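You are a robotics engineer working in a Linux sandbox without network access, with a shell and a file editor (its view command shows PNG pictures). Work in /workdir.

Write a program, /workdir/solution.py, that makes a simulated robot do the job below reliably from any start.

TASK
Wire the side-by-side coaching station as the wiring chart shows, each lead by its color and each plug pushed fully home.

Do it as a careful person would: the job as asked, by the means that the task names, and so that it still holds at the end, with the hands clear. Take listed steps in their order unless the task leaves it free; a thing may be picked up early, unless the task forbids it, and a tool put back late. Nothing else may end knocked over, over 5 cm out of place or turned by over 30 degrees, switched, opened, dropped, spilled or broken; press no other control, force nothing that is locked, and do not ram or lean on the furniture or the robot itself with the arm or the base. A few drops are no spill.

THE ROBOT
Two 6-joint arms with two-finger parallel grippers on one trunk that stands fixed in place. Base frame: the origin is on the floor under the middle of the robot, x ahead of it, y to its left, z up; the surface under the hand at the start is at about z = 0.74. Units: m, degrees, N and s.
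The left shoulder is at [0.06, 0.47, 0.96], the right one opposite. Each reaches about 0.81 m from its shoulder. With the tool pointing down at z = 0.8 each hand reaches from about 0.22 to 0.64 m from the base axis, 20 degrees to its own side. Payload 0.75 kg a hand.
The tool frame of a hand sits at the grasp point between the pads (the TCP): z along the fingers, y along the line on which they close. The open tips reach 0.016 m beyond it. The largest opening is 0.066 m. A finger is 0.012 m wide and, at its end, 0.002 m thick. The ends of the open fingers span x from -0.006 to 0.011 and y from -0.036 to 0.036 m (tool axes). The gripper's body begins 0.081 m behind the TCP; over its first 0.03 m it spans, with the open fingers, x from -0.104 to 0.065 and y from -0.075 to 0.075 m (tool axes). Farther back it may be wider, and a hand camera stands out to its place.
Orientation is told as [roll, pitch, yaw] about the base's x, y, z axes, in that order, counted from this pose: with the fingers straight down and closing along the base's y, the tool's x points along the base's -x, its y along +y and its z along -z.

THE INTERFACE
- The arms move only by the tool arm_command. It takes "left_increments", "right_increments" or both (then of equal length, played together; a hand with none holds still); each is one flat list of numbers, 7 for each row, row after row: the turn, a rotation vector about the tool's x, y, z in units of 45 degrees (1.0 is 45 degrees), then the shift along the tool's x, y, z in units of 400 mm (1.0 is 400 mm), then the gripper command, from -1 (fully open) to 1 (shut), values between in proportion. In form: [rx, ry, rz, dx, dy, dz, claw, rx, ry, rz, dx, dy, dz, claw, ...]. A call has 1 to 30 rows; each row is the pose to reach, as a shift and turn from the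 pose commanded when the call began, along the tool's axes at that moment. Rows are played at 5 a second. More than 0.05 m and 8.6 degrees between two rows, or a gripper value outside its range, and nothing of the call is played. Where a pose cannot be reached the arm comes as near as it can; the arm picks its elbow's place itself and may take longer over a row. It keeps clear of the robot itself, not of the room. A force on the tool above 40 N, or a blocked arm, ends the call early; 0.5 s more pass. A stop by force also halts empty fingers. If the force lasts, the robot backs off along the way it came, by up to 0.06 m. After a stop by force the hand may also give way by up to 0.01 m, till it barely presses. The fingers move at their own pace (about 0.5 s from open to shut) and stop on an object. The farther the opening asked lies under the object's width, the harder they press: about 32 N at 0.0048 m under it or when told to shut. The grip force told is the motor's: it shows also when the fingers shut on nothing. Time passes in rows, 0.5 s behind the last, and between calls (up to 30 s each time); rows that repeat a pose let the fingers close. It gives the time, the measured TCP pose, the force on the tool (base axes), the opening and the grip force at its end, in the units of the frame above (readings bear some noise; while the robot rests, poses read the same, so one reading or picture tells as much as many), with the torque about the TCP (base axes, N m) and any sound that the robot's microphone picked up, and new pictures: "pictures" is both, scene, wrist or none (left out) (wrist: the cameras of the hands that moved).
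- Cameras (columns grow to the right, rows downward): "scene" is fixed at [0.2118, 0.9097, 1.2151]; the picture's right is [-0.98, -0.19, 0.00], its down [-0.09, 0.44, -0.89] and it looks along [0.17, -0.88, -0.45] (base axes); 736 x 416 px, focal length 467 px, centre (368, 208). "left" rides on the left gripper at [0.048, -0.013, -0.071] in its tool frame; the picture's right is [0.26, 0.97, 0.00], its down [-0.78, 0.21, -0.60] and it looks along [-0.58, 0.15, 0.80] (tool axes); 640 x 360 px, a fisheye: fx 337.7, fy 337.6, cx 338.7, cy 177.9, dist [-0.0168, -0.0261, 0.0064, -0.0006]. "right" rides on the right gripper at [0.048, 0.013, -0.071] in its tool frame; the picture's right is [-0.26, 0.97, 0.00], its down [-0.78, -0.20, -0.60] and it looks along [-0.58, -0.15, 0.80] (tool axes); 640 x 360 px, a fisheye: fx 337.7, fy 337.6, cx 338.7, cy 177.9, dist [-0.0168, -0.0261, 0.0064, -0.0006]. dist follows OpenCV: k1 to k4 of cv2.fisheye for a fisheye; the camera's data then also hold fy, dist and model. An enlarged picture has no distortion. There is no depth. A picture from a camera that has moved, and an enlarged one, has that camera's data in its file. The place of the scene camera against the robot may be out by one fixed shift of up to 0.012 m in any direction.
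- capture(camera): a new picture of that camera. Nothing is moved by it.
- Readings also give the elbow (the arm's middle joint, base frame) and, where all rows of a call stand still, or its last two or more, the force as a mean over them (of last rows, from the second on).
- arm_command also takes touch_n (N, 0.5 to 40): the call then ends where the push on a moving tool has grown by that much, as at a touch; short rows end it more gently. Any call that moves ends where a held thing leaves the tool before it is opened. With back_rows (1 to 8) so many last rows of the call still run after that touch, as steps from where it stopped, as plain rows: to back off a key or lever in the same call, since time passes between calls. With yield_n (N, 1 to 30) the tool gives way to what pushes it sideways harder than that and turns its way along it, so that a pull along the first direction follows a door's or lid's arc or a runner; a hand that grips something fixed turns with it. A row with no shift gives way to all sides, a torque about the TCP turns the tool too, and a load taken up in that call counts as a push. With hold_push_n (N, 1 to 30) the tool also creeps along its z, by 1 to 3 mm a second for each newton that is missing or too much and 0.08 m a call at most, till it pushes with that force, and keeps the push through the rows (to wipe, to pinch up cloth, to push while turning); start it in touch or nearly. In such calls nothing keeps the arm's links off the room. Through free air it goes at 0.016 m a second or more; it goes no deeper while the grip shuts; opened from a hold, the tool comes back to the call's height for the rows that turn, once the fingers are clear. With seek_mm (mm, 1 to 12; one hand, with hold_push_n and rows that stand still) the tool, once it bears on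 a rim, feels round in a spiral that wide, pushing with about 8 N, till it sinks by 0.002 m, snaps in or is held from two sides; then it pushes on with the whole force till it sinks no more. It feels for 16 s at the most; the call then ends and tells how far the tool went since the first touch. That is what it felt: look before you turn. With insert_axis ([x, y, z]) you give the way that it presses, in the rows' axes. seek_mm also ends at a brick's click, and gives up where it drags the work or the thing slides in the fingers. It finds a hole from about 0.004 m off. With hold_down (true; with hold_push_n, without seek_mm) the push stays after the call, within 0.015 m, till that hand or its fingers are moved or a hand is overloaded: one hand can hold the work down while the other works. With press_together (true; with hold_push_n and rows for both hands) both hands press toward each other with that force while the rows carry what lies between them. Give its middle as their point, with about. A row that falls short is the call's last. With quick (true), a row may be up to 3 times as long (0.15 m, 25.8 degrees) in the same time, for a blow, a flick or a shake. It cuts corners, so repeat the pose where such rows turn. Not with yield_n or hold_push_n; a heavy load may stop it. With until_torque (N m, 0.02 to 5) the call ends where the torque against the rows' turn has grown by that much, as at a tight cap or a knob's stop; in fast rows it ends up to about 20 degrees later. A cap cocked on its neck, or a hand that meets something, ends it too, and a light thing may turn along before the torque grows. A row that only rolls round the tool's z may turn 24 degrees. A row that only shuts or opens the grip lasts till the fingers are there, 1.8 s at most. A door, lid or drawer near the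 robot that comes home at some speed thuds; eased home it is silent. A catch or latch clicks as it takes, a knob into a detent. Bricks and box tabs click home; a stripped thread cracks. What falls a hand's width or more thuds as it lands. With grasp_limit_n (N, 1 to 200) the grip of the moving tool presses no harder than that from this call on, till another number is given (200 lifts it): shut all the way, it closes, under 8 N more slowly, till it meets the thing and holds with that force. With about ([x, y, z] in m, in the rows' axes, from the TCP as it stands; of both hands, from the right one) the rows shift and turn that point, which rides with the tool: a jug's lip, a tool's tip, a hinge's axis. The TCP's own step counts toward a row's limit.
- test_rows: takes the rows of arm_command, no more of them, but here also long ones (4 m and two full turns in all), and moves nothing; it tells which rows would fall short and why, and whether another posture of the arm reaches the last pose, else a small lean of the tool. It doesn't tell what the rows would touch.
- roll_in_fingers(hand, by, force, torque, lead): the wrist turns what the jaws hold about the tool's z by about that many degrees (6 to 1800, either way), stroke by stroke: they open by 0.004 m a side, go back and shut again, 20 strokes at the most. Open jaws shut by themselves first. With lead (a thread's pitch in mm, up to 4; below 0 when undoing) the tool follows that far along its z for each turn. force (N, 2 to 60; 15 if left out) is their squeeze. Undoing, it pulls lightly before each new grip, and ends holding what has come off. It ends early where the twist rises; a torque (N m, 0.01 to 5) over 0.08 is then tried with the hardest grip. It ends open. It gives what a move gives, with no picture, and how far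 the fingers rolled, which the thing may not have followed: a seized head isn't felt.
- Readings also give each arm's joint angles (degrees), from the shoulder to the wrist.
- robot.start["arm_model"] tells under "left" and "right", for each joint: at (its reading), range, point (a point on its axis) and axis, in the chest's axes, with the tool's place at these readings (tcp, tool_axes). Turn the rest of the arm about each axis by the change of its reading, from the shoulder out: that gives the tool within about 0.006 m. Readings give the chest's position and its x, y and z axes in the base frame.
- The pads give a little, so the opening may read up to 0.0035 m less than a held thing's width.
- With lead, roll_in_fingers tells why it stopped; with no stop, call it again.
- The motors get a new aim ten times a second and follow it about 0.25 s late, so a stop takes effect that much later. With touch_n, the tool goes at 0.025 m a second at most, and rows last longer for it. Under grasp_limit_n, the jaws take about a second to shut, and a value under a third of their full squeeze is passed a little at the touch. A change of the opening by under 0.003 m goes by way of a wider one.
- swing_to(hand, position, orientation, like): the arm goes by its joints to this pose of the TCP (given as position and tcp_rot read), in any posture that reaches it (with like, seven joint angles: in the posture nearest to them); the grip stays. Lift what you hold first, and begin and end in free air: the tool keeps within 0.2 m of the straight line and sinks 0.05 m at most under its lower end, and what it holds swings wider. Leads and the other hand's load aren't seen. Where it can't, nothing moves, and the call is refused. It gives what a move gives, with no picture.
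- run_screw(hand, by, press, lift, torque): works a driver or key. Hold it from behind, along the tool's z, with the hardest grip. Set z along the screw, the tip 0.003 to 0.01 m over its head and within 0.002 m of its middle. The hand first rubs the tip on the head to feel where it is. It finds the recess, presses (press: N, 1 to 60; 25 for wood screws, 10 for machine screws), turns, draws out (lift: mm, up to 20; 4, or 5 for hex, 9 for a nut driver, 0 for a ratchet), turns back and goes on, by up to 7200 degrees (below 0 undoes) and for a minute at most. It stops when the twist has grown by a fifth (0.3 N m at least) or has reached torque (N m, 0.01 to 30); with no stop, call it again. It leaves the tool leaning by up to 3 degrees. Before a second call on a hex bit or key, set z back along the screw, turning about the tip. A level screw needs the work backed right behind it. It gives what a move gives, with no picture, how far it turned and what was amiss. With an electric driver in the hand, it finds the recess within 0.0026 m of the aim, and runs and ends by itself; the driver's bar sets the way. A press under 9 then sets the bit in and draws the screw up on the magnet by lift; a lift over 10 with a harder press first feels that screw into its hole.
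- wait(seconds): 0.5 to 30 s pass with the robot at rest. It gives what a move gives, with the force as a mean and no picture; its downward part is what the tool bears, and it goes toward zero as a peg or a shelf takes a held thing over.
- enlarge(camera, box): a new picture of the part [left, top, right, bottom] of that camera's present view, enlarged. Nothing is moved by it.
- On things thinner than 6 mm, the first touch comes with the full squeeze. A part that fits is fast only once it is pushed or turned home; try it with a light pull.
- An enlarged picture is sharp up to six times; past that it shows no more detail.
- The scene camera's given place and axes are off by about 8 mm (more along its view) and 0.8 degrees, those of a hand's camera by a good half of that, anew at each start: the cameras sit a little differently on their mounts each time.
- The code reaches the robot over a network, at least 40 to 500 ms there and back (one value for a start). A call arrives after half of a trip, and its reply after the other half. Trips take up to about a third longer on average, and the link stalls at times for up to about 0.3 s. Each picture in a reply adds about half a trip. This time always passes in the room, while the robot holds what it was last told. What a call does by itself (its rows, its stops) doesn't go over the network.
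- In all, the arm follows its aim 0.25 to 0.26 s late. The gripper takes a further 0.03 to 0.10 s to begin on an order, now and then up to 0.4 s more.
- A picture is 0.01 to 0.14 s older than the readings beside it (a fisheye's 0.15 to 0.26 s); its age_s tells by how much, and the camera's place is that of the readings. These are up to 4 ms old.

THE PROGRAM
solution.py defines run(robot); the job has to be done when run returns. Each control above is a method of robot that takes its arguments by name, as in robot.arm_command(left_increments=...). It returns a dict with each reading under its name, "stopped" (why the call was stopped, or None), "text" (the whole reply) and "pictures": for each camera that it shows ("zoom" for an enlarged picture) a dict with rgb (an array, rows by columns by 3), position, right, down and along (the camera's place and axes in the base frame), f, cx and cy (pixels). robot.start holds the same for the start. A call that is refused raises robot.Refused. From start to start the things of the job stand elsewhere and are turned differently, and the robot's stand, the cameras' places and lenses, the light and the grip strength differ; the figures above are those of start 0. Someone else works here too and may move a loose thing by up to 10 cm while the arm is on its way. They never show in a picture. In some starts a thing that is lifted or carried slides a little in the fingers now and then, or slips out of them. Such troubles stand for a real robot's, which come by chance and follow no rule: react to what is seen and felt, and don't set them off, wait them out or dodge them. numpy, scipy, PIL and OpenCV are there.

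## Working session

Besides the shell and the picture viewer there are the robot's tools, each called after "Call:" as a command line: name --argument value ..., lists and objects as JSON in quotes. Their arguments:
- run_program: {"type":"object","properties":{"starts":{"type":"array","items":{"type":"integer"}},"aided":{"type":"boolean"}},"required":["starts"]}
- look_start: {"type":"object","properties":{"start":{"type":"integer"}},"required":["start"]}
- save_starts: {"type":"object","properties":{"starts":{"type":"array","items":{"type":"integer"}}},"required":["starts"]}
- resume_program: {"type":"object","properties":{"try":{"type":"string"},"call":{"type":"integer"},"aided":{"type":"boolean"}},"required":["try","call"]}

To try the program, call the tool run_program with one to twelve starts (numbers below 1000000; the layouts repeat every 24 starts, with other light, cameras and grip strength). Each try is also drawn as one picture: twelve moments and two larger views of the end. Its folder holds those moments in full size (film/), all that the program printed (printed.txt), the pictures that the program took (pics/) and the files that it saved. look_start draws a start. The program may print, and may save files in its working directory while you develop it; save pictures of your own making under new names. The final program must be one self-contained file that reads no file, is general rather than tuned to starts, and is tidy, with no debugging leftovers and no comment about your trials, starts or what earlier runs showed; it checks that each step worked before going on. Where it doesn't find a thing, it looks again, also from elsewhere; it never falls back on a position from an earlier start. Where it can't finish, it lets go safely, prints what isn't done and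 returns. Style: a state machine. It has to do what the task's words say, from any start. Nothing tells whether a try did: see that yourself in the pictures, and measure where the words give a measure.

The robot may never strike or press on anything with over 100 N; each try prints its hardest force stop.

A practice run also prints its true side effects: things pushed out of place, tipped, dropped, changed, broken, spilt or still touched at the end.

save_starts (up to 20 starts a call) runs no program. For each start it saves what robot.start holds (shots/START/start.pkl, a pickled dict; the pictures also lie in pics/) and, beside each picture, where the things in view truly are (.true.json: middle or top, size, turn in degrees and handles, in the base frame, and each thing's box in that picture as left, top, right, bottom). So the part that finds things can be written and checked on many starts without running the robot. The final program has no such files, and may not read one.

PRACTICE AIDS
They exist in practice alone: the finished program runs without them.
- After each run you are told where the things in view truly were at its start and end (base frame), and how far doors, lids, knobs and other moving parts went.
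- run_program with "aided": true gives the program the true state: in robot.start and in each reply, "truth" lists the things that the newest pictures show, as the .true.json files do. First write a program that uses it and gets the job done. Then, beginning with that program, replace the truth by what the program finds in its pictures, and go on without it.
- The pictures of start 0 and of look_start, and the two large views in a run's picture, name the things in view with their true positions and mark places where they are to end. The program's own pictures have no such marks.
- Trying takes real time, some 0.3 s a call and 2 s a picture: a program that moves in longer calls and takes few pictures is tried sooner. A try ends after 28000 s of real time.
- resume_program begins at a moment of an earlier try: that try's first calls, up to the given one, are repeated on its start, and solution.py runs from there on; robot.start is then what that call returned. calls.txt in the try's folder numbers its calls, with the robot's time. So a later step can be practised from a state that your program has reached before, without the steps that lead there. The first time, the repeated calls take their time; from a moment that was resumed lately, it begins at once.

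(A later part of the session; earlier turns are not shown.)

View /workdir/v/sc0.png

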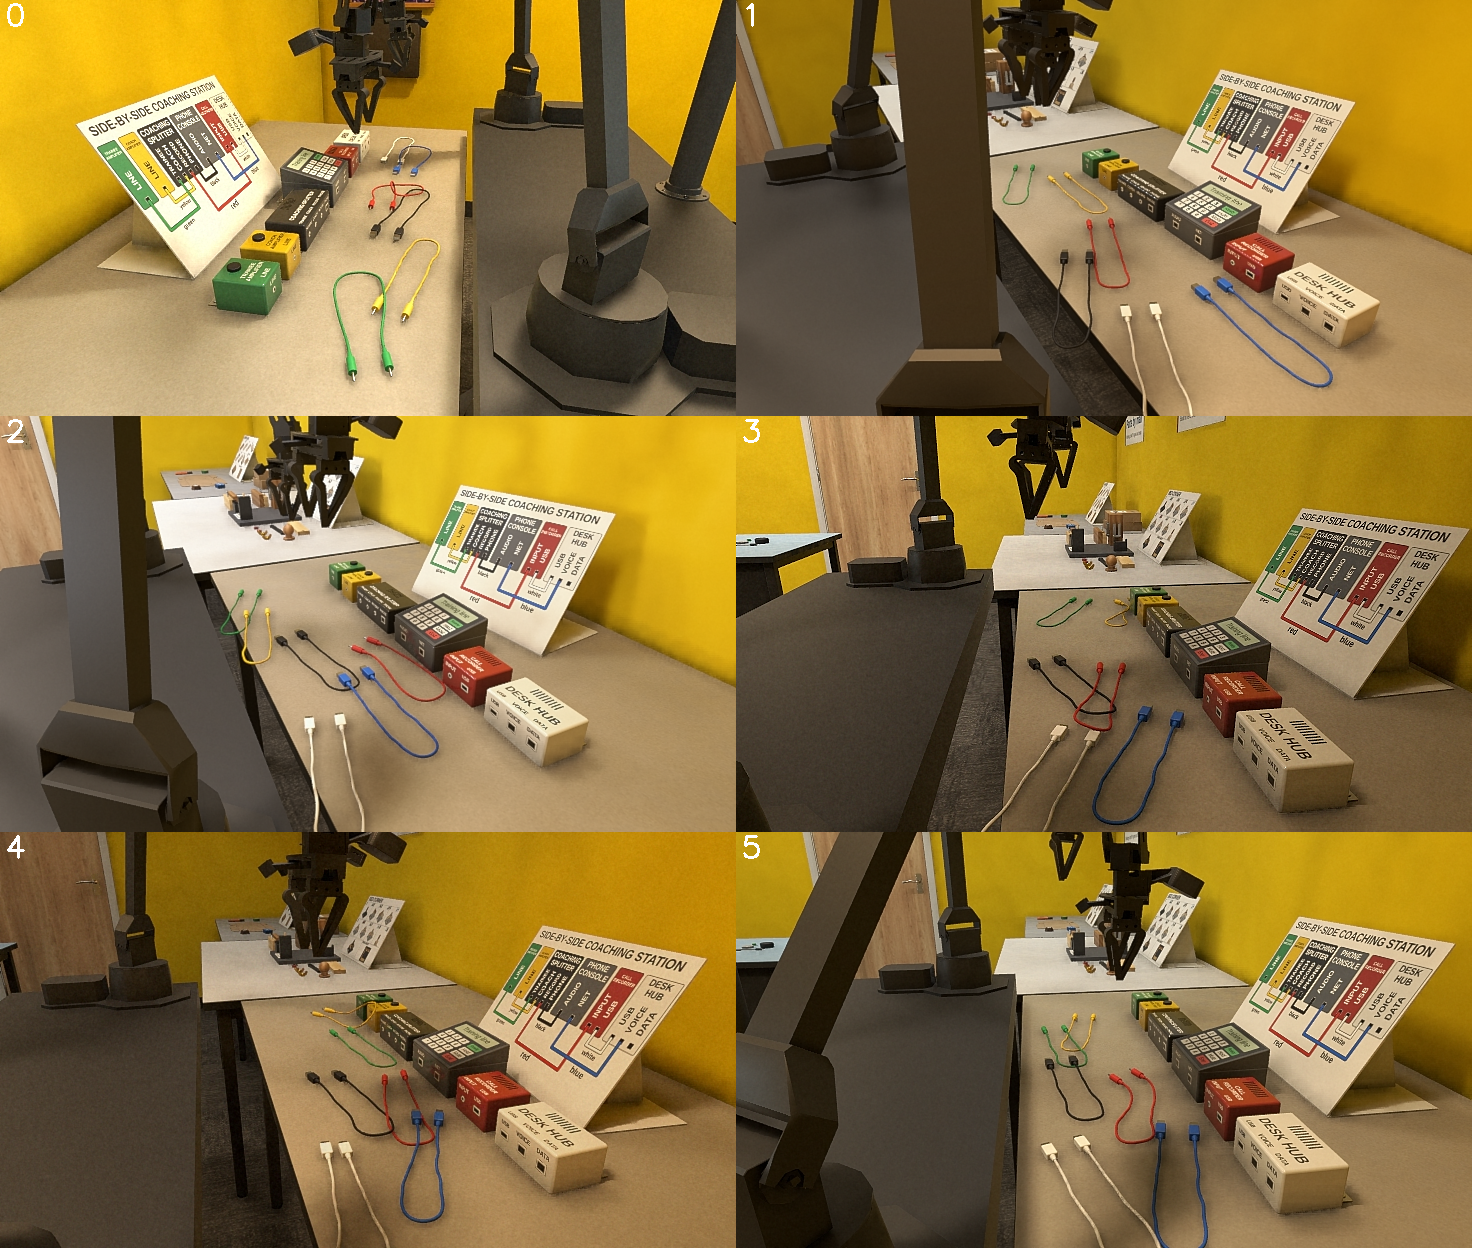

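View /workdir/v/sc1.png

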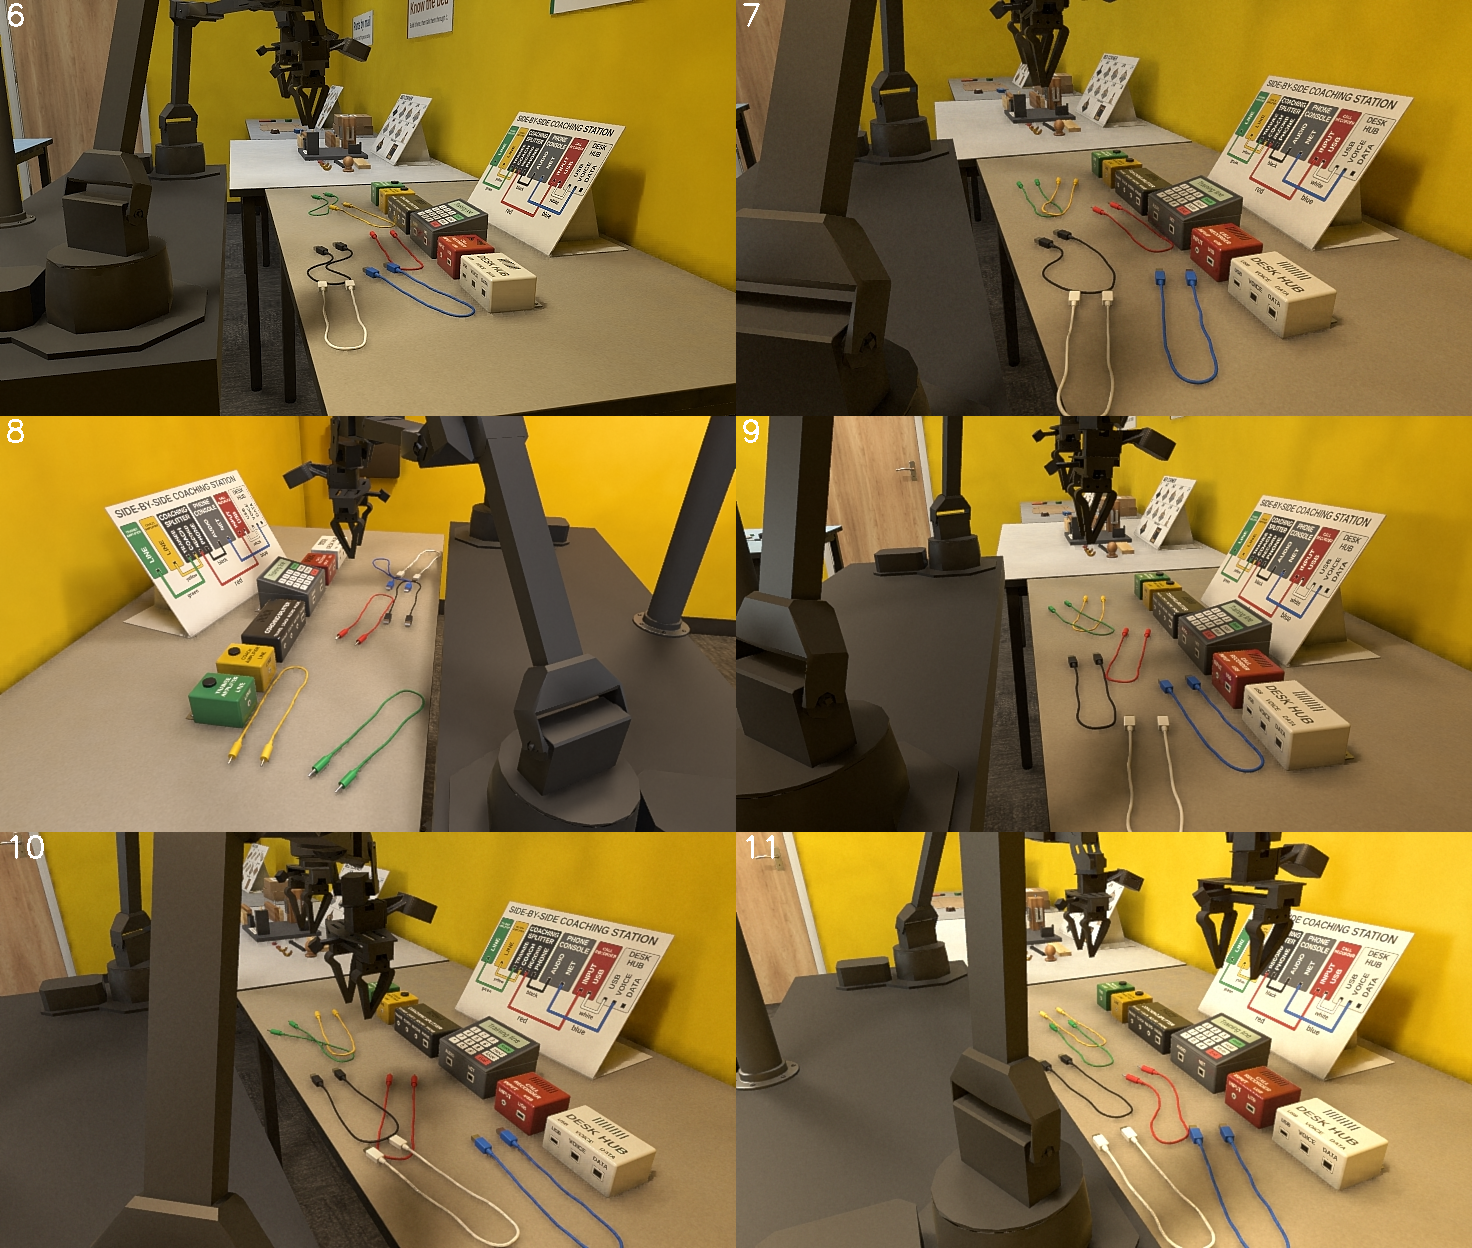

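View /workdir/v/sc2.png

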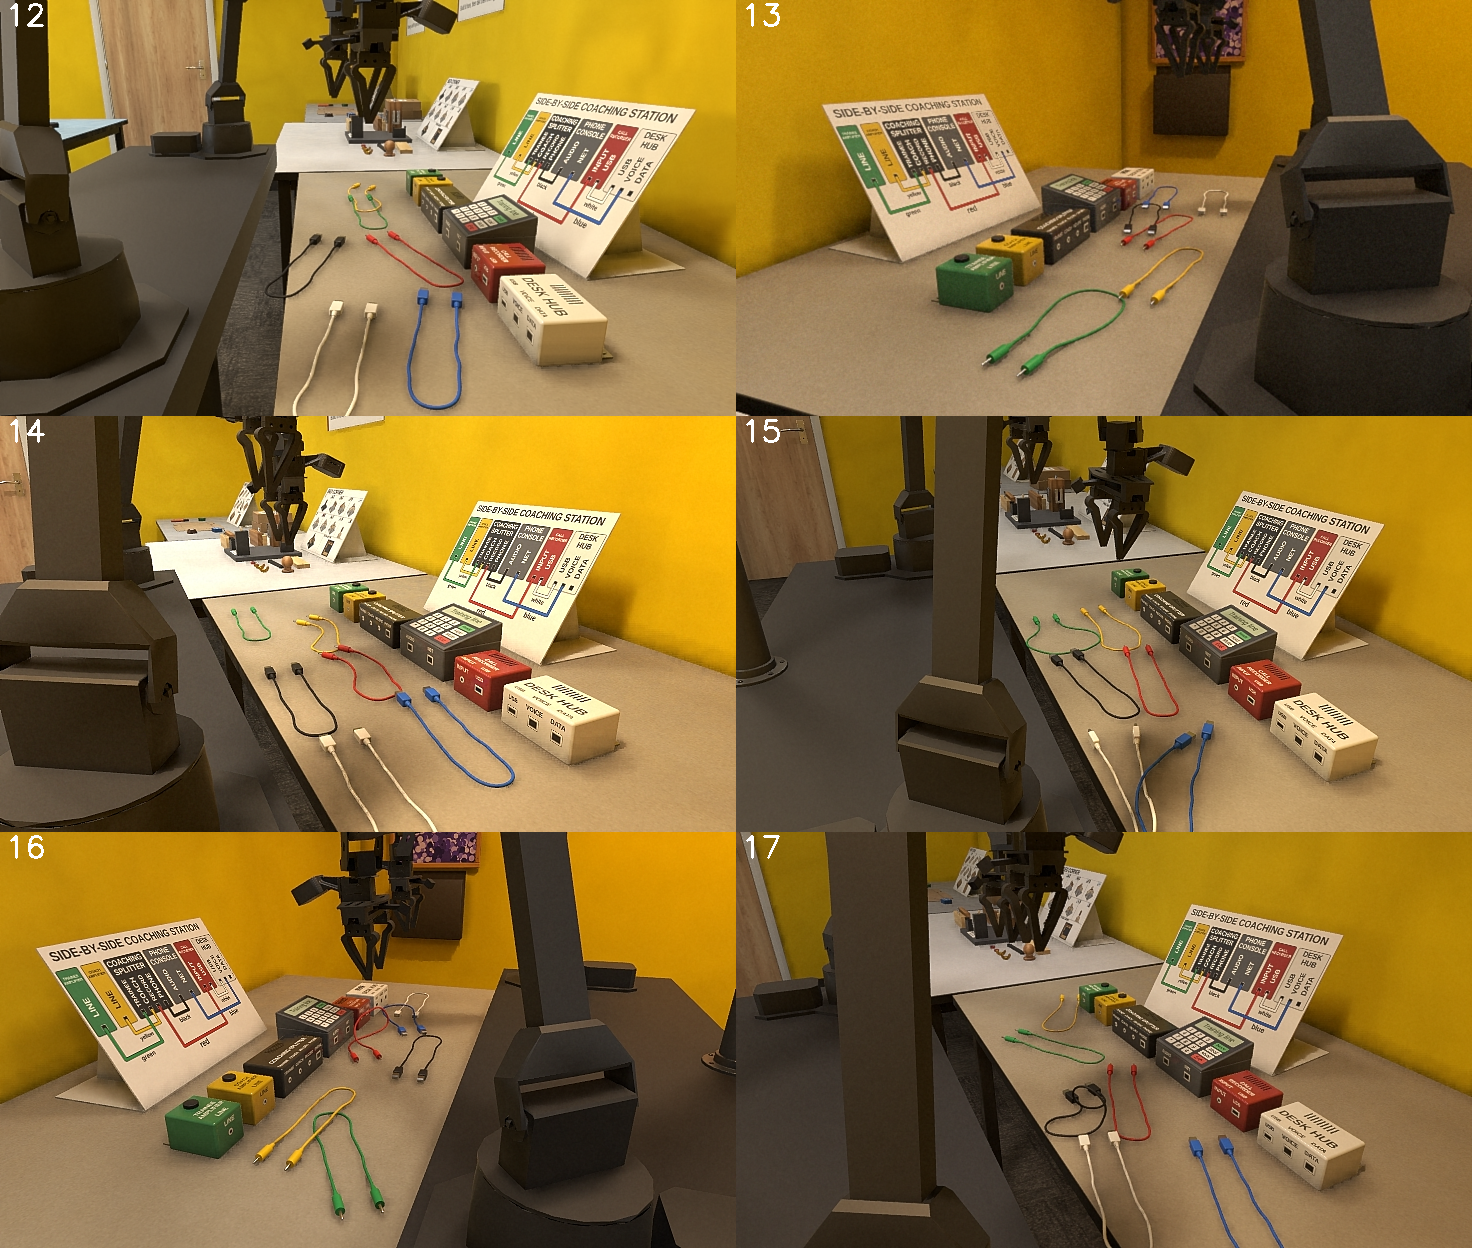

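View /workdir/v/sc3.png

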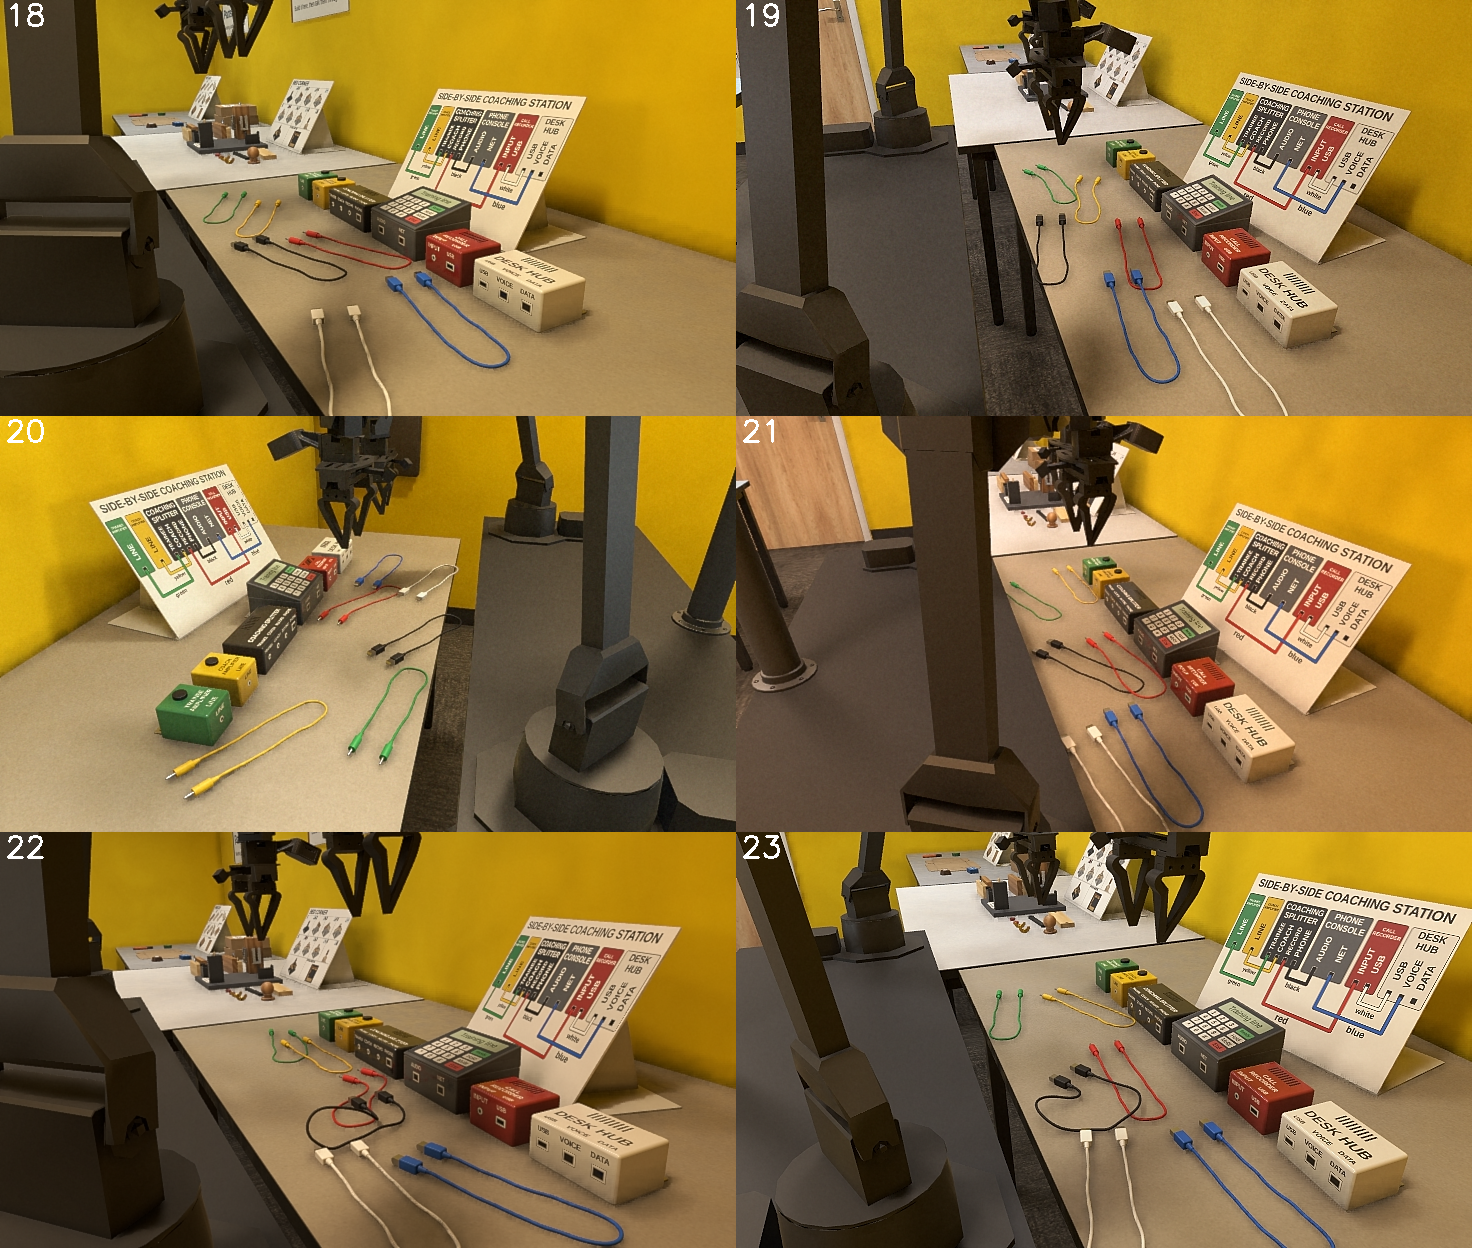

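```bash
cd /workdir; python3 -c "
import json
for s in range(24):
    seen={}
    for c in ('scene','left','right'):
        for t in json.load(open(f'shots/{s}/pics/000_{c}.true.json'))['things']:
            seen[(t['name'],tuple(t['centre']))]=t
    print(s,' '.join(f\"{k[0][:3]}({k[1][0]*1000:.0f},{k[1][1]*1000:.0f},{k[1][2]*1000-740:.0f};{t['yaw']:.0f}{'' if t['tilt']==90 else ',t'+str(t['tilt'])})\" for k,t in sorted(seen.items()) if 'plug' in k[0]), set(k[0] for k in seen if 'plug' not in k[0] and 'lead' not in k[0]))
print({k[0]:t['size'] for k,t in seen.items() if 'size' in t})
"
```

```text
0 bla(319,103,6;-6) bla(367,98,6;-6) gre(285,452,6;20) gre(330,469,6;20) red(350,-21,6;2) red(398,-19,6;2) whi(370,-313,5;-3) whi(418,-315,5;-3) yel(273,343,6;-9) yel(320,335,6;-9) set()
1 bla(340,-3,6;-29) bla(382,-26,6;-29) gre(425,493,6;-27) gre(467,471,6;-27) red(446,93,6;-23) red(490,74,6;-23) whi(355,-199,5;-24) whi(399,-218,5;-24) yel(478,367,6;0) yel(526,368,6;0) set()
2 bla(311,96,6;10) bla(358,104,6;10) gre(290,410,6;-23) gre(334,391,6;-23) red(440,-6,6;24) red(483,14,6;24) whi(274,-195,5;-15) whi(320,-207,5;-15) yel(273,267,6;-11,t88) yel(322,257,6;-13) set()
3 bla(279,126,6;19) bla(327,136,6;22) gre(390,580,6;-28) gre(433,558,6;-28) red(397,94,6;-10) red(437,85,6;-17) whi(310,-126,5;-25) whi(353,-146,5;-25) yel(510,535,6;26) yel(553,556,6;26) set()
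4 bla(376,102,6;14) bla(426,94,6;15) gre(479,345,6;9) gre(526,352,6;9) red(502,55,6;-20) red(546,64,6;-14) whi(341,-142,5;-6) whi(367,-150,5;-3) yel(475,509,6;34) yel(515,536,6;34) set()
5 bla(248,151,6;8) bla(295,159,7;7,t89) gre(245,365,6;7) gre(293,368,6;8) red(363,62,6;23) red(407,80,6;23) whi(234,-157,5;16) whi(281,-144,5;16) yel(327,460,6;-12) yel(373,450,6;-13) set()
6 bla(370,-10,6;24) bla(414,9,6;24) gre(430,502,6;32) gre(471,527,6;32) red(502,82,6;-1) red(550,82,6;-1) whi(342,-207,5;-6) whi(389,-212,5;-6) yel(458,360,6;28) yel(500,383,6;28) set()
7 bla(307,55,6;31) bla(348,80,6;31) gre(321,418,6;3) gre(366,425,6;-4) red(449,184,6;19) red(495,199,6;19) whi(306,-143,5;-19) whi(352,-159,5;-19) yel(420,418,6;-16) yel(460,395,6;-22) set()
8 bla(254,-109,6;-2) bla(302,-111,6;-2) gre(296,367,6;-25) gre(339,346,6;-25) red(344,-8,6;-20) red(389,-25,6;-20) whi(255,-362,5;-15) whi(301,-375,5;-15) yel(423,337,6;4) yel(471,341,6;4) set()
9 bla(310,3,6;3) bla(358,5,6;3) gre(294,334,6;14) gre(338,371,6;14,t89) red(440,136,6;-21) red(485,119,6;-21) whi(367,-227,5;-12) whi(414,-236,5;-12) yel(389,404,6;-12) yel(435,391,6;-9) set()
10 bla(332,90,6;4) bla(380,93,6;4) gre(321,344,6;-143) gre(371,371,6;-170) red(459,36,6;-32) red(500,11,6;-32) whi(336,-157,5;15) whi(382,-144,5;15,t89) yel(445,402,6;-12) yel(490,394,6;-6) set()
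11 bla(239,28,6;11) bla(286,38,6;11) gre(317,217,6;3) gre(365,218,6;4) red(372,-90,6;25) red(415,-70,6;25) whi(239,-248,5;1) whi(287,-248,5;1) yel(321,306,6;9) yel(368,315,6;10) set()
12 bla(286,11,6;-21) bla(331,-6,6;-21) gre(376,302,6;3) gre(423,305,6;3) red(392,3,6;21) red(437,20,6;21) whi(312,-265,5;-13) whi(359,-276,5;-13) yel(402,426,6;-34) yel(442,399,6;-34) set()
13 bla(375,-135,7;9,t89) bla(424,-128,6;14) gre(362,390,6;-8) gre(409,383,6;-8) red(356,-44,6;-7) red(403,-52,6;-5) whi(264,-322,5;7) whi(312,-316,5;7) yel(280,175,6;-6) yel(328,170,6;-6) set()
14 bla(277,10,6;-2) bla(325,7,6;-2) gre(293,435,6;-3) gre(341,432,6;-3) red(397,45,6;28) red(439,68,6;28) whi(287,-250,5;-4) whi(335,-253,5;-4) yel(418,271,6;34) yel(457,298,6;34) set()
15 bla(277,39,6;10) bla(325,48,6;10) gre(287,246,6;-1) gre(334,245,6;-1) red(423,30,6;-13) red(470,19,6;-13) whi(260,-227,8;-18) whi(325,-238,8;-109,t91) yel(409,257,6;2) yel(457,259,6;2) set()
16 bla(273,-12,6;2) bla(321,-10,6;2) gre(244,352,6;33) gre(285,377,6;33) red(386,-83,6;36) red(426,-54,6;36) whi(376,-378,5;4) whi(424,-374,5;4) yel(379,310,6;0,t89) yel(426,311,6;-3) set()
17 bla(371,8,6;7) bla(419,13,6;7) gre(346,302,6;33) gre(386,328,6;33) red(484,71,6;-30) red(526,47,6;-30) whi(336,-124,5;-16) whi(382,-137,5;-16) yel(559,504,6;-24) yel(602,484,6;-24) set()
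18 bla(294,66,6;20) bla(339,82,6;20) gre(363,471,6;-25) gre(407,451,6;-25) red(390,45,6;25) red(433,66,6;25) whi(310,-247,5;-18) whi(355,-262,5;-18) yel(411,344,6;-28) yel(453,321,6;-28) set()
19 bla(328,115,6;-12) bla(375,105,6;-12) gre(351,401,6;31) gre(392,426,6;31) red(482,51,6;-13) red(529,40,6;-13) whi(472,-244,5;-2) whi(520,-245,5;-2) yel(470,313,6;-32) yel(511,288,6;-32) set()
20 bla(312,97,6;-30) bla(353,72,6;-30) gre(283,347,6;-8) gre(330,340,6;-8) red(453,-34,6;-11) red(500,-43,6;-11) whi(303,-196,5;-19) whi(348,-212,5;-19) yel(505,466,6;-30) yel(546,441,6;-30) set()
21 bla(223,62,6;36) bla(262,90,6;36) gre(184,415,6;22) gre(228,433,6;22) red(337,73,6;15) red(383,86,6;15) whi(206,-207,5;9) whi(253,-199,5;10) yel(362,492,6;8) yel(409,499,6;8) set()
22 bla(421,-43,6;3) bla(469,-41,6;3) gre(441,463,6;-14) gre(480,429,6;0) red(457,66,6;22) red(502,84,6;22) whi(309,-178,5;-1) whi(357,-179,5;-1) yel(436,349,6;2) yel(487,350,6;2) set()
23 bla(317,-129,6;28) bla(360,-106,6;28) gre(302,300,6;-15) gre(348,288,6;-15) red(404,-41,6;-5) red(452,-45,6;-5) whi(304,-283,5;-17) whi(350,-297,5;-17) yel(398,238,6;29) yel(440,261,6;29) set()
{'green plug': [0.012, 0.012, 0.05], 'black plug': [0.015, 0.013, 0.049], 'white plug': [0.016, 0.01, 0.045], 'yellow plug': [0.012, 0.012, 0.05], 'red plug': [0.012, 0.012, 0.05]}
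```

```bash
cd /workdir; mkdir -p dev; cat > dev/base0.py <<'EOF'
import numpy as np, cv2, time, pickle, os
from scipy.spatial.transform import Rotation as Rot, Slerp
R0=np.diag([-1.,1,-1])
def rpy(r,p,y): return Rot.from_euler('xyz',[r,p,y],degrees=True).as_matrix()@R0
class Arm:
    def __init__(s,robot,n):
        s.r=robot;s.n=n;s.last=robot.start;s.p,s.R=s.meas();s.g=-1
    def meas(s): return np.array(s.last[s.n+'_position']),rpy(*s.last[s.n+'_tcp_rot'])
    def go(s,p=None,R=None,g=None,step=0.04,astep=7,hold=0,**kw):
        p=s.p if p is None else np.array(p,float);R=s.R if R is None else R;g=s.g if g is None else g
        rv=Rot.from_matrix(s.R.T@R).as_rotvec();d=s.R.T@(p-s.p)
        n=int(max(1,np.ceil(np.linalg.norm(d)/step),np.ceil(np.degrees(np.linalg.norm(rv))/astep)))
        rows=[]
        for i in list(range(1,n+1))+[n]*hold: rows+=[*(np.degrees(rv)/45*i/n),*(d/0.4*i/n),g]
        t=time.time()
        s.last=s.r.arm_command(**{s.n+'_increments':[float(x) for x in rows]},**kw)
        s.p,s.R,s.g=p,R,g
        mp,mR=s.meas();L=s.last
        print(s.n,'t',L['t'],'n',n,'cmd',np.round(p*1000,1),'err',np.round((mp-p)*1000,1),np.round(np.degrees(Rot.from_matrix(mR@R.T).as_rotvec()),1),'F',L[s.n+'_force'],'gap',L[s.n+'_finger_gap'],L[s.n+'_finger_force'],L['stopped'],'real %.1f'%(time.time()-t))
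        return s.last
EOF
cat dev/base0.py > solution.py; cat >> solution.py <<'EOF'
def run(robot):
    print(os.getcwd(), [m for m in dir(robot) if not m.startswith('_')])
    L=Arm(robot,'left');R=Arm(robot,'right')
    r=L.go([0.36,0.25,0.90],rpy(0,0,0),pictures='wrist'); print(r['text']); print(r.keys())
    t=time.time();r=robot.enlarge(camera='left',box=[160,60,480,300]);print(r['text'],time.time()-t,{k:(v if k!='rgb' else v.shape) for k,v in r['pictures']['zoom'].items()})
    t=time.time();r=robot.enlarge(camera='left',box=[0,0,640,360]);print(r['text'],time.time()-t,{k:(v if k!='rgb' else v.shape) for k,v in r['pictures']['zoom'].items()})
    t=time.time();r=robot.enlarge(camera='scene',box=[70,70,290,290]);print(r['text'],time.time()-t,{k:(v if k!='rgb' else v.shape) for k,v in r['pictures']['zoom'].items()})
    for y in (0.3,0.2,0.1):
        L.go([0.42,y,0.80],rpy(0,-15,0),pictures='wrist')
        robot.enlarge(camera='left',box=[160,60,480,300])
    L.go([0.33,0.25,0.90],rpy(0,25,0),pictures='wrist')
    L.go([0.33,0.35,0.90],rpy(0,0,90),pictures='both')
    L.go([0.33,0.469,0.79],rpy(0,0,110),g=0,pictures='wrist')
    L.go([0.33,0.469,0.9],rpy(0,0,110),g=1,pictures='wrist')
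    for y in (-0.05,-0.2,-0.3):
        R.go([0.42,y,0.81],rpy(0,-15,0),pictures='wrist')
        robot.enlarge(camera='right',box=[160,60,480,300])
    R.go([0.37,-0.313,0.80],rpy(0,0,87),pictures='both')
    robot.enlarge(camera='right',box=[200,0,480,200])
    R.go([0.37,-0.24,0.80],rpy(0,0,87),pictures='wrist')
    robot.enlarge(camera='right',box=[200,0,480,200])
    t=time.time();r=robot.capture(camera='right');print(r['text'],time.time()-t)
EOF
```

```text
(no output)
```

Call:
run_program --starts '[0]' --aided true

```text
start 0: the program ran to its end; ended at 32 s after 25 calls; force stops 0; side effects: none; picture: runs/004_start0/film.png
truly, at the start (base frame, m): green lead middle [0.347, 0.335, 0.745]; green plug middle [0.285, 0.452, 0.746], turned 20.0 degrees; green plug middle [0.33, 0.469, 0.746], turned 20.0 degrees; black lead middle [0.317, -0.029, 0.743]; black plug middle [0.319, 0.103, 0.746], turned -6.0 degrees; black plug middle [0.367, 0.098, 0.746], turned -6.0 degrees; white lead middle [0.388, -0.444, 0.742]; white plug middle [0.37, -0.313, 0.745], turned -3.0 degrees; white plug middle [0.418, -0.315, 0.745], turned -3.0 degrees; yellow lead middle [0.276, 0.208, 0.743]; yellow plug middle [0.273, 0.343, 0.746], turned -9.0 degrees; yellow plug middle [0.32, 0.335, 0.746], turned -9.0 degrees; red lead middle [0.353, -0.101, 0.749]; red plug middle [0.35, -0.021, 0.746], turned 2.0 degrees; red plug middle [0.398, -0.019, 0.746], turned 2.0 degrees; blue lead middle [0.338, -0.366, 0.746]
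truly, at the end (base frame, m): green lead middle [0.347, 0.335, 0.745]; green plug middle [0.285, 0.452, 0.746], turned 20.0 degrees; green plug middle [0.33, 0.469, 0.746], turned 20.0 degrees; black lead middle [0.317, -0.029, 0.743]; black plug middle [0.319, 0.103, 0.746], turned -6.0 degrees; black plug middle [0.367, 0.098, 0.746], turned -6.0 degrees; white lead middle [0.388, -0.444, 0.742]; white plug middle [0.37, -0.313, 0.745], turned -3.0 degrees; white plug middle [0.418, -0.315, 0.745], turned -3.0 degrees; yellow lead middle [0.276, 0.208, 0.743]; yellow plug middle [0.273, 0.343, 0.746], turned -9.0 degrees; yellow plug middle [0.32, 0.335, 0.746], turned -9.0 degrees; red lead middle [0.353, -0.101, 0.749]; red plug middle [0.35, -0.021, 0.746], turned 2.0 degrees; red plug middle [0.398, -0.019, 0.746], turned 2.0 degrees; blue lead middle [0.338, -0.366, 0.746]
n', 'chest axes', 'truth', 'pictures'])
1.73 times; it has an f, cx and cy of its own 2.013928174972534 {'position': array([0.3115, 0.2367, 0.9657]), 'right': array([-0.2537,  0.9672,  0.0092]), 'down': array([0.7834, 0.1999, 0.5886]), 'along': array([ 0.5675,  0.1565, -0.8083]), 'f': 583.7, 'cx': 364.7, 'cy': 315.2, 'age_s': 0.217, 'rgb': (640, 640, 3)}
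0.44 times; it has an f, cx and cy of its own 1.9641568660736084 {'position': array([0.3114, 0.2367, 0.9657]), 'right': array([-0.2538,  0.9672,  0.0092]), 'down': array([0.7834, 0.2   , 0.5886]), 'along': array([ 0.5675,  0.1565, -0.8083]), 'f': 149.2, 'cx': 319.8, 'cy': 319.8, 'age_s': 0.206, 'rgb': (640, 640, 3)}
1.89 times; it has an f, cx and cy of its own 1.2759919166564941 {'position': array([0.2118, 0.9097, 1.2151]), 'right': array([-0.9808, -0.1948,  0.    ]), 'down': array([-0.0874,  0.4399, -0.8938]), 'along': array([ 0.1741, -0.8766, -0.4485]), 'f': 882.4, 'cx': 695.9, 'cy': 260.9, 'age_s': 0.032, 'rgb': (416, 736, 3)}
left t 4.6 n 4 cmd [420. 300. 800.] err [ 2.8 -4.8  9.3] [-0.7 -0.3 -0.1] F [0.4, -0.7, 1.1] gap 0.066 0.1 None real 3.2
left t 6.6 n 3 cmd [420. 200. 800.] err [-1.3 -0.6  5.3] [-0.4 -0.1  0.1] F [-2.2, 2.9, 0.7] gap 0.066 0.0 None real 3.0
left t 8.6 n 3 cmd [420. 100. 800.] err [1.4 2.9 3.8] [-0.  -0.2 -0.1] F [-2.5, 2.3, 0.1] gap 0.066 0.1 None real 2.7
left t 11.2 n 6 cmd [330. 250. 900.] err [ 2.  -0.8 -5.2] [ 0.3  0.2 -0.1] F [3.3, -2.6, -0.2] gap 0.066 0.1 None real 3.6
left t 15.0 n 14 cmd [330. 350. 900.] err [ 0.1 -2.4 -3. ] [-0.4  0.7 -0.5] F [2.9, -2.0, 0.3] gap 0.066 0.0 None real 7.2
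left t 17.1 n 5 cmd [330. 469. 790.] err [ 6.6 -3.3  3.8] [-0.7 -0.8 -0.5] F [1.9, 0.3, 2.5] gap 0.033 0.1 None real 3.7
left t 18.6 n 3 cmd [330. 469. 900.] err [-2.4 -1.2 -7.1] [-0.8  1.1  0.1] F [0.1, 0.2, -2.6] gap 0.0 24.4 None real 3.6
right t 21.1 n 7 cmd [420. -50. 810.] err [-1.7 -3.6  3.1] [-0.3  0.2 -0.1] F [-1.8, -2.3, 1.2] gap 0.066 0.1 None real 4.4
right t 23.5 n 4 cmd [ 420. -200.  810.] err [-0.2  3.2 -6.4] [-0.8  0.9  0.1] F [3.3, 2.6, -2.1] gap 0.066 0.0 None real 3.5
right t 25.5 n 3 cmd [ 420. -300.  810.] err [-0.6  4.4 -4.5] [-0.3  1.   0.2] F [3.2, 2.6, -1.5] gap 0.066 0.1 None real 3.1
right t 29.4 n 13 cmd [ 370. -313.  800.] err [-0.1  1.4 -2. ] [ 0.3  0.1 -0.3] F [-0.5, 0.2, -0.3] gap 0.066 0.2 None real 5.7
right t 31.3 n 2 cmd [ 370. -240.  800.] err [-1.1 -2.1  5. ] [ 0.6 -0.2 -0.1] F [-3.3, -2.5, 0.3] gap 0.066 0.0 None real 3.3
taken 2.3831636905670166
```

```bash
cd /workdir; head -c 2500 runs/004_start0/printed.txt; ls runs/004_start0 runs/004_start0/*/; head -5 runs/004_start0/calls.txt | cut -c1-300
cat > dev/mont.py <<'EOF'
import sys,cv2,numpy as np
def mont(ims,out,cols=3,w=None,labels=None):
    ims=[cv2.imread(i) if isinstance(i,str) else i for i in ims]
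    if w: ims=[cv2.resize(i,(w,int(i.shape[0]*w/i.shape[1])),interpolation=cv2.INTER_AREA if w<i.shape[1] else cv2.INTER_CUBIC) for i in ims]
    W=max(i.shape[1] for i in ims);rows=[]
    for r in range(0,len(ims),cols):
        H=max(i.shape[0] for i in ims[r:r+cols]);row=np.zeros((H,W*cols,3),np.uint8)
        for k,i in enumerate(ims[r:r+cols]):
            row[:i.shape[0],k*W:k*W+i.shape[1]]=i
            if labels: cv2.putText(row,str(labels[r+k]),(k*W+3,14),0,0.5,(255,0,255),1)
        rows.append(row)
    cv2.imwrite(out,np.vstack(rows))
if __name__=='__main__':
    out,cols,w=sys.argv[1],int(sys.argv[2]),int(sys.argv[3]);f=sys.argv[4:]
    mont(f,out,cols,w,[x.split('/')[-1][:-4] for x in f])
EOF
```

```text
/workdir/runs/004_start0 ['Refused', 'start']
left t 1.5 n 4 cmd [360. 250. 900.] err [-1.9 -1.2 -5.4] [0.7 0.9 0.1] F [3.9, -2.3, -0.3] gap 0.066 0.1 None real 3.1
t: 1.5
left_position: [0.3581, 0.2488, 0.8946]
left_tcp_rot: [0.7, 0.9, 0.1]
left_force: [3.9, -2.3, -0.3]
left_torque: [0.07, 0.06, 0.01]
left_finger_gap: 0.066
left_finger_force: 0.1
left_joint angles: [36.6, 10.9, 0.0, 109.0, 0.0, 61.4, 36.6]
left_elbow: [0.152, 0.402, 1.2431]
right_position: [0.3602, -0.2132, 1.0271]
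right_tcp_rot: [-0.4, 0.4, 0.1]
right_force: [0.5, 1.2, 0.7]
right_torque: [-0.01, 0.01, -0.02]
right_finger_gap: 0.066
right_finger_force: 0.0
right_joint angles: [40.6, 7.5, 0.0, 86.9, 0.0, 86.2, 40.5]
right_elbow: [0.1349, -0.406, 1.25]
left joints allow a turn about the tool's z of: [210.0, -140.0]
chest position: [0.0001, -0.0001, 0.9601]
chest axes: [[1.0, 0.0, 0.0], [0.0, 1.0, 0.0], [0.0, 0.0, 1.0]]
dict_keys(['stopped', 'text', 't', 'left_position', 'left_tcp_rot', 'left_force', 'left_torque', 'left_finger_gap', 'left_finger_force', 'left_joint angles', 'left_elbow', 'right_position', 'right_tcp_rot', 'right_force', 'right_torque', 'right_finger_gap', 'right_finger_force', 'right_joint angles', 'right_elbow', "left joints allow a turn about the tool's z of", 'chest position', 'chest axes', 'truth', 'pictures'])
1.73 times; it has an f, cx and cy of its own 2.013928174972534 {'position': array([0.3115, 0.2367, 0.9657]), 'right': array([-0.2537,  0.9672,  0.0092]), 'down': array([0.7834, 0.1999, 0.5886]), 'along': array([ 0.5675,  0.1565, -0.8083]), 'f': 583.7, 'cx': 364.7, 'cy': 315.2, 'age_s': 0.217, 'rgb': (640, 640, 3)}
0.44 times; it has an f, cx and cy of its own 1.9641568660736084 {'position': array([0.3114, 0.2367, 0.9657]), 'right': array([-0.2538,  0.9672,  0.0092]), 'down': array([0.7834, 0.2   , 0.5886]), 'along': array([ 0.5675,  0.1565, -0.8083]), 'f': 149.2, 'cx': 319.8, 'cy': 319.8, 'age_s': 0.206, 'rgb': (640, 640, 3)}
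1.89 times; it has an f, cx and cy of its own 1.2759919166564941 {'position': array([0.2118, 0.9097, 1.2151]), 'right': array([-0.9808, -0.1948,  0.    ]), 'down': array([-0.0874,  0.4399, -0.8938]), 'along': array([ 0.1741, -0.8766, -0.4485]), 'f': 882.4, 'cx': 695.9, 'cy': 260.9, 'age_s': 0.032, 'rgb': (416, 736, 3)}
left t 4.6 n 4 cmd [420. 300. 800.] err [ 2.8 -4.8  9.3] [-0.7 -0.3 -0.1] F [0.4, -0.7, 1.1] gap 0.066 0.1 None real 3.2
left t 6.6 n 3 cmd [420. 200. 800.] err [-1.3 -0.6  5.3] [-0.4 -0.1  0.1] F [-2.2, 2.9, 0.7] gap 0.066 0runs/004_start0:
calls.txt
film
film.png
pics
printed.txt
solution.py

runs/004_start0/film/:
00_0s.png
01_5s.png
02_5s.png
03_11s.png
04_11s.png
05_15s.png
06_15s.png
07_21s.png
08_21s.png
09_29s.png
10_29s.png
11_32s.png

runs/004_start0/pics/:
000_left.json
000_left.png
000_right.json
000_right.png
000_scene.json
000_scene.png
001_left.json
001_left.png
002_zoom.json
002_zoom.png
003_zoom.json
003_zoom.png
004_zoom.json
004_zoom.png
005_left.json
005_left.png
006_zoom.json
006_zoom.png
008_left.json
008_left.png
009_zoom.json
009_zoom.png
010_left.json
010_left.png
011_zoom.json
011_zoom.png
012_left.json
012_left.png
014_left.json
014_left.png
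014_scene.json
014_scene.png
015_left.json
015_left.png
016_left.json
016_left.png
017_right.json
017_right.png
019_zoom.json
019_zoom.png
020_right.json
020_right.png
021_zoom.json
021_zoom.png
022_right.json
022_right.png
023_zoom.json
023_zoom.png
024_right.json
024_right.png
024_scene.json
024_scene.png
025_zoom.json
025_zoom.png
026_right.json
026_right.png
027_zoom.json
027_zoom.png
028_right.json
028_right.png
1 1.5 s arm_command
2 1.9 s enlarge
3 2.4 s enlarge
4 2.8 s enlarge
5 4.6 s arm_command
```

```bash
cd /workdir; P=runs/004_start0/pics; python3 dev/mont.py v/a.png 3 640 $P/001_left.png $P/005_left.png $P/008_left.png $P/010_left.png $P/012_left.png $P/014_left.png $P/015_left.png $P/016_left.png $P/017_right.png $P/020_right.png $P/024_right.png $P/026_right.png; python3 dev/mont.py v/b.png 3 640 $P/006_zoom.png $P/009_zoom.png $P/011_zoom.png $P/019_zoom.png $P/021_zoom.png $P/023_zoom.png; python3 dev/mont.py v/c.png 2 640 $P/025_zoom.png $P/027_zoom.png $P/004_zoom.png $P/024_scene.png
```

```text
(no output)
```

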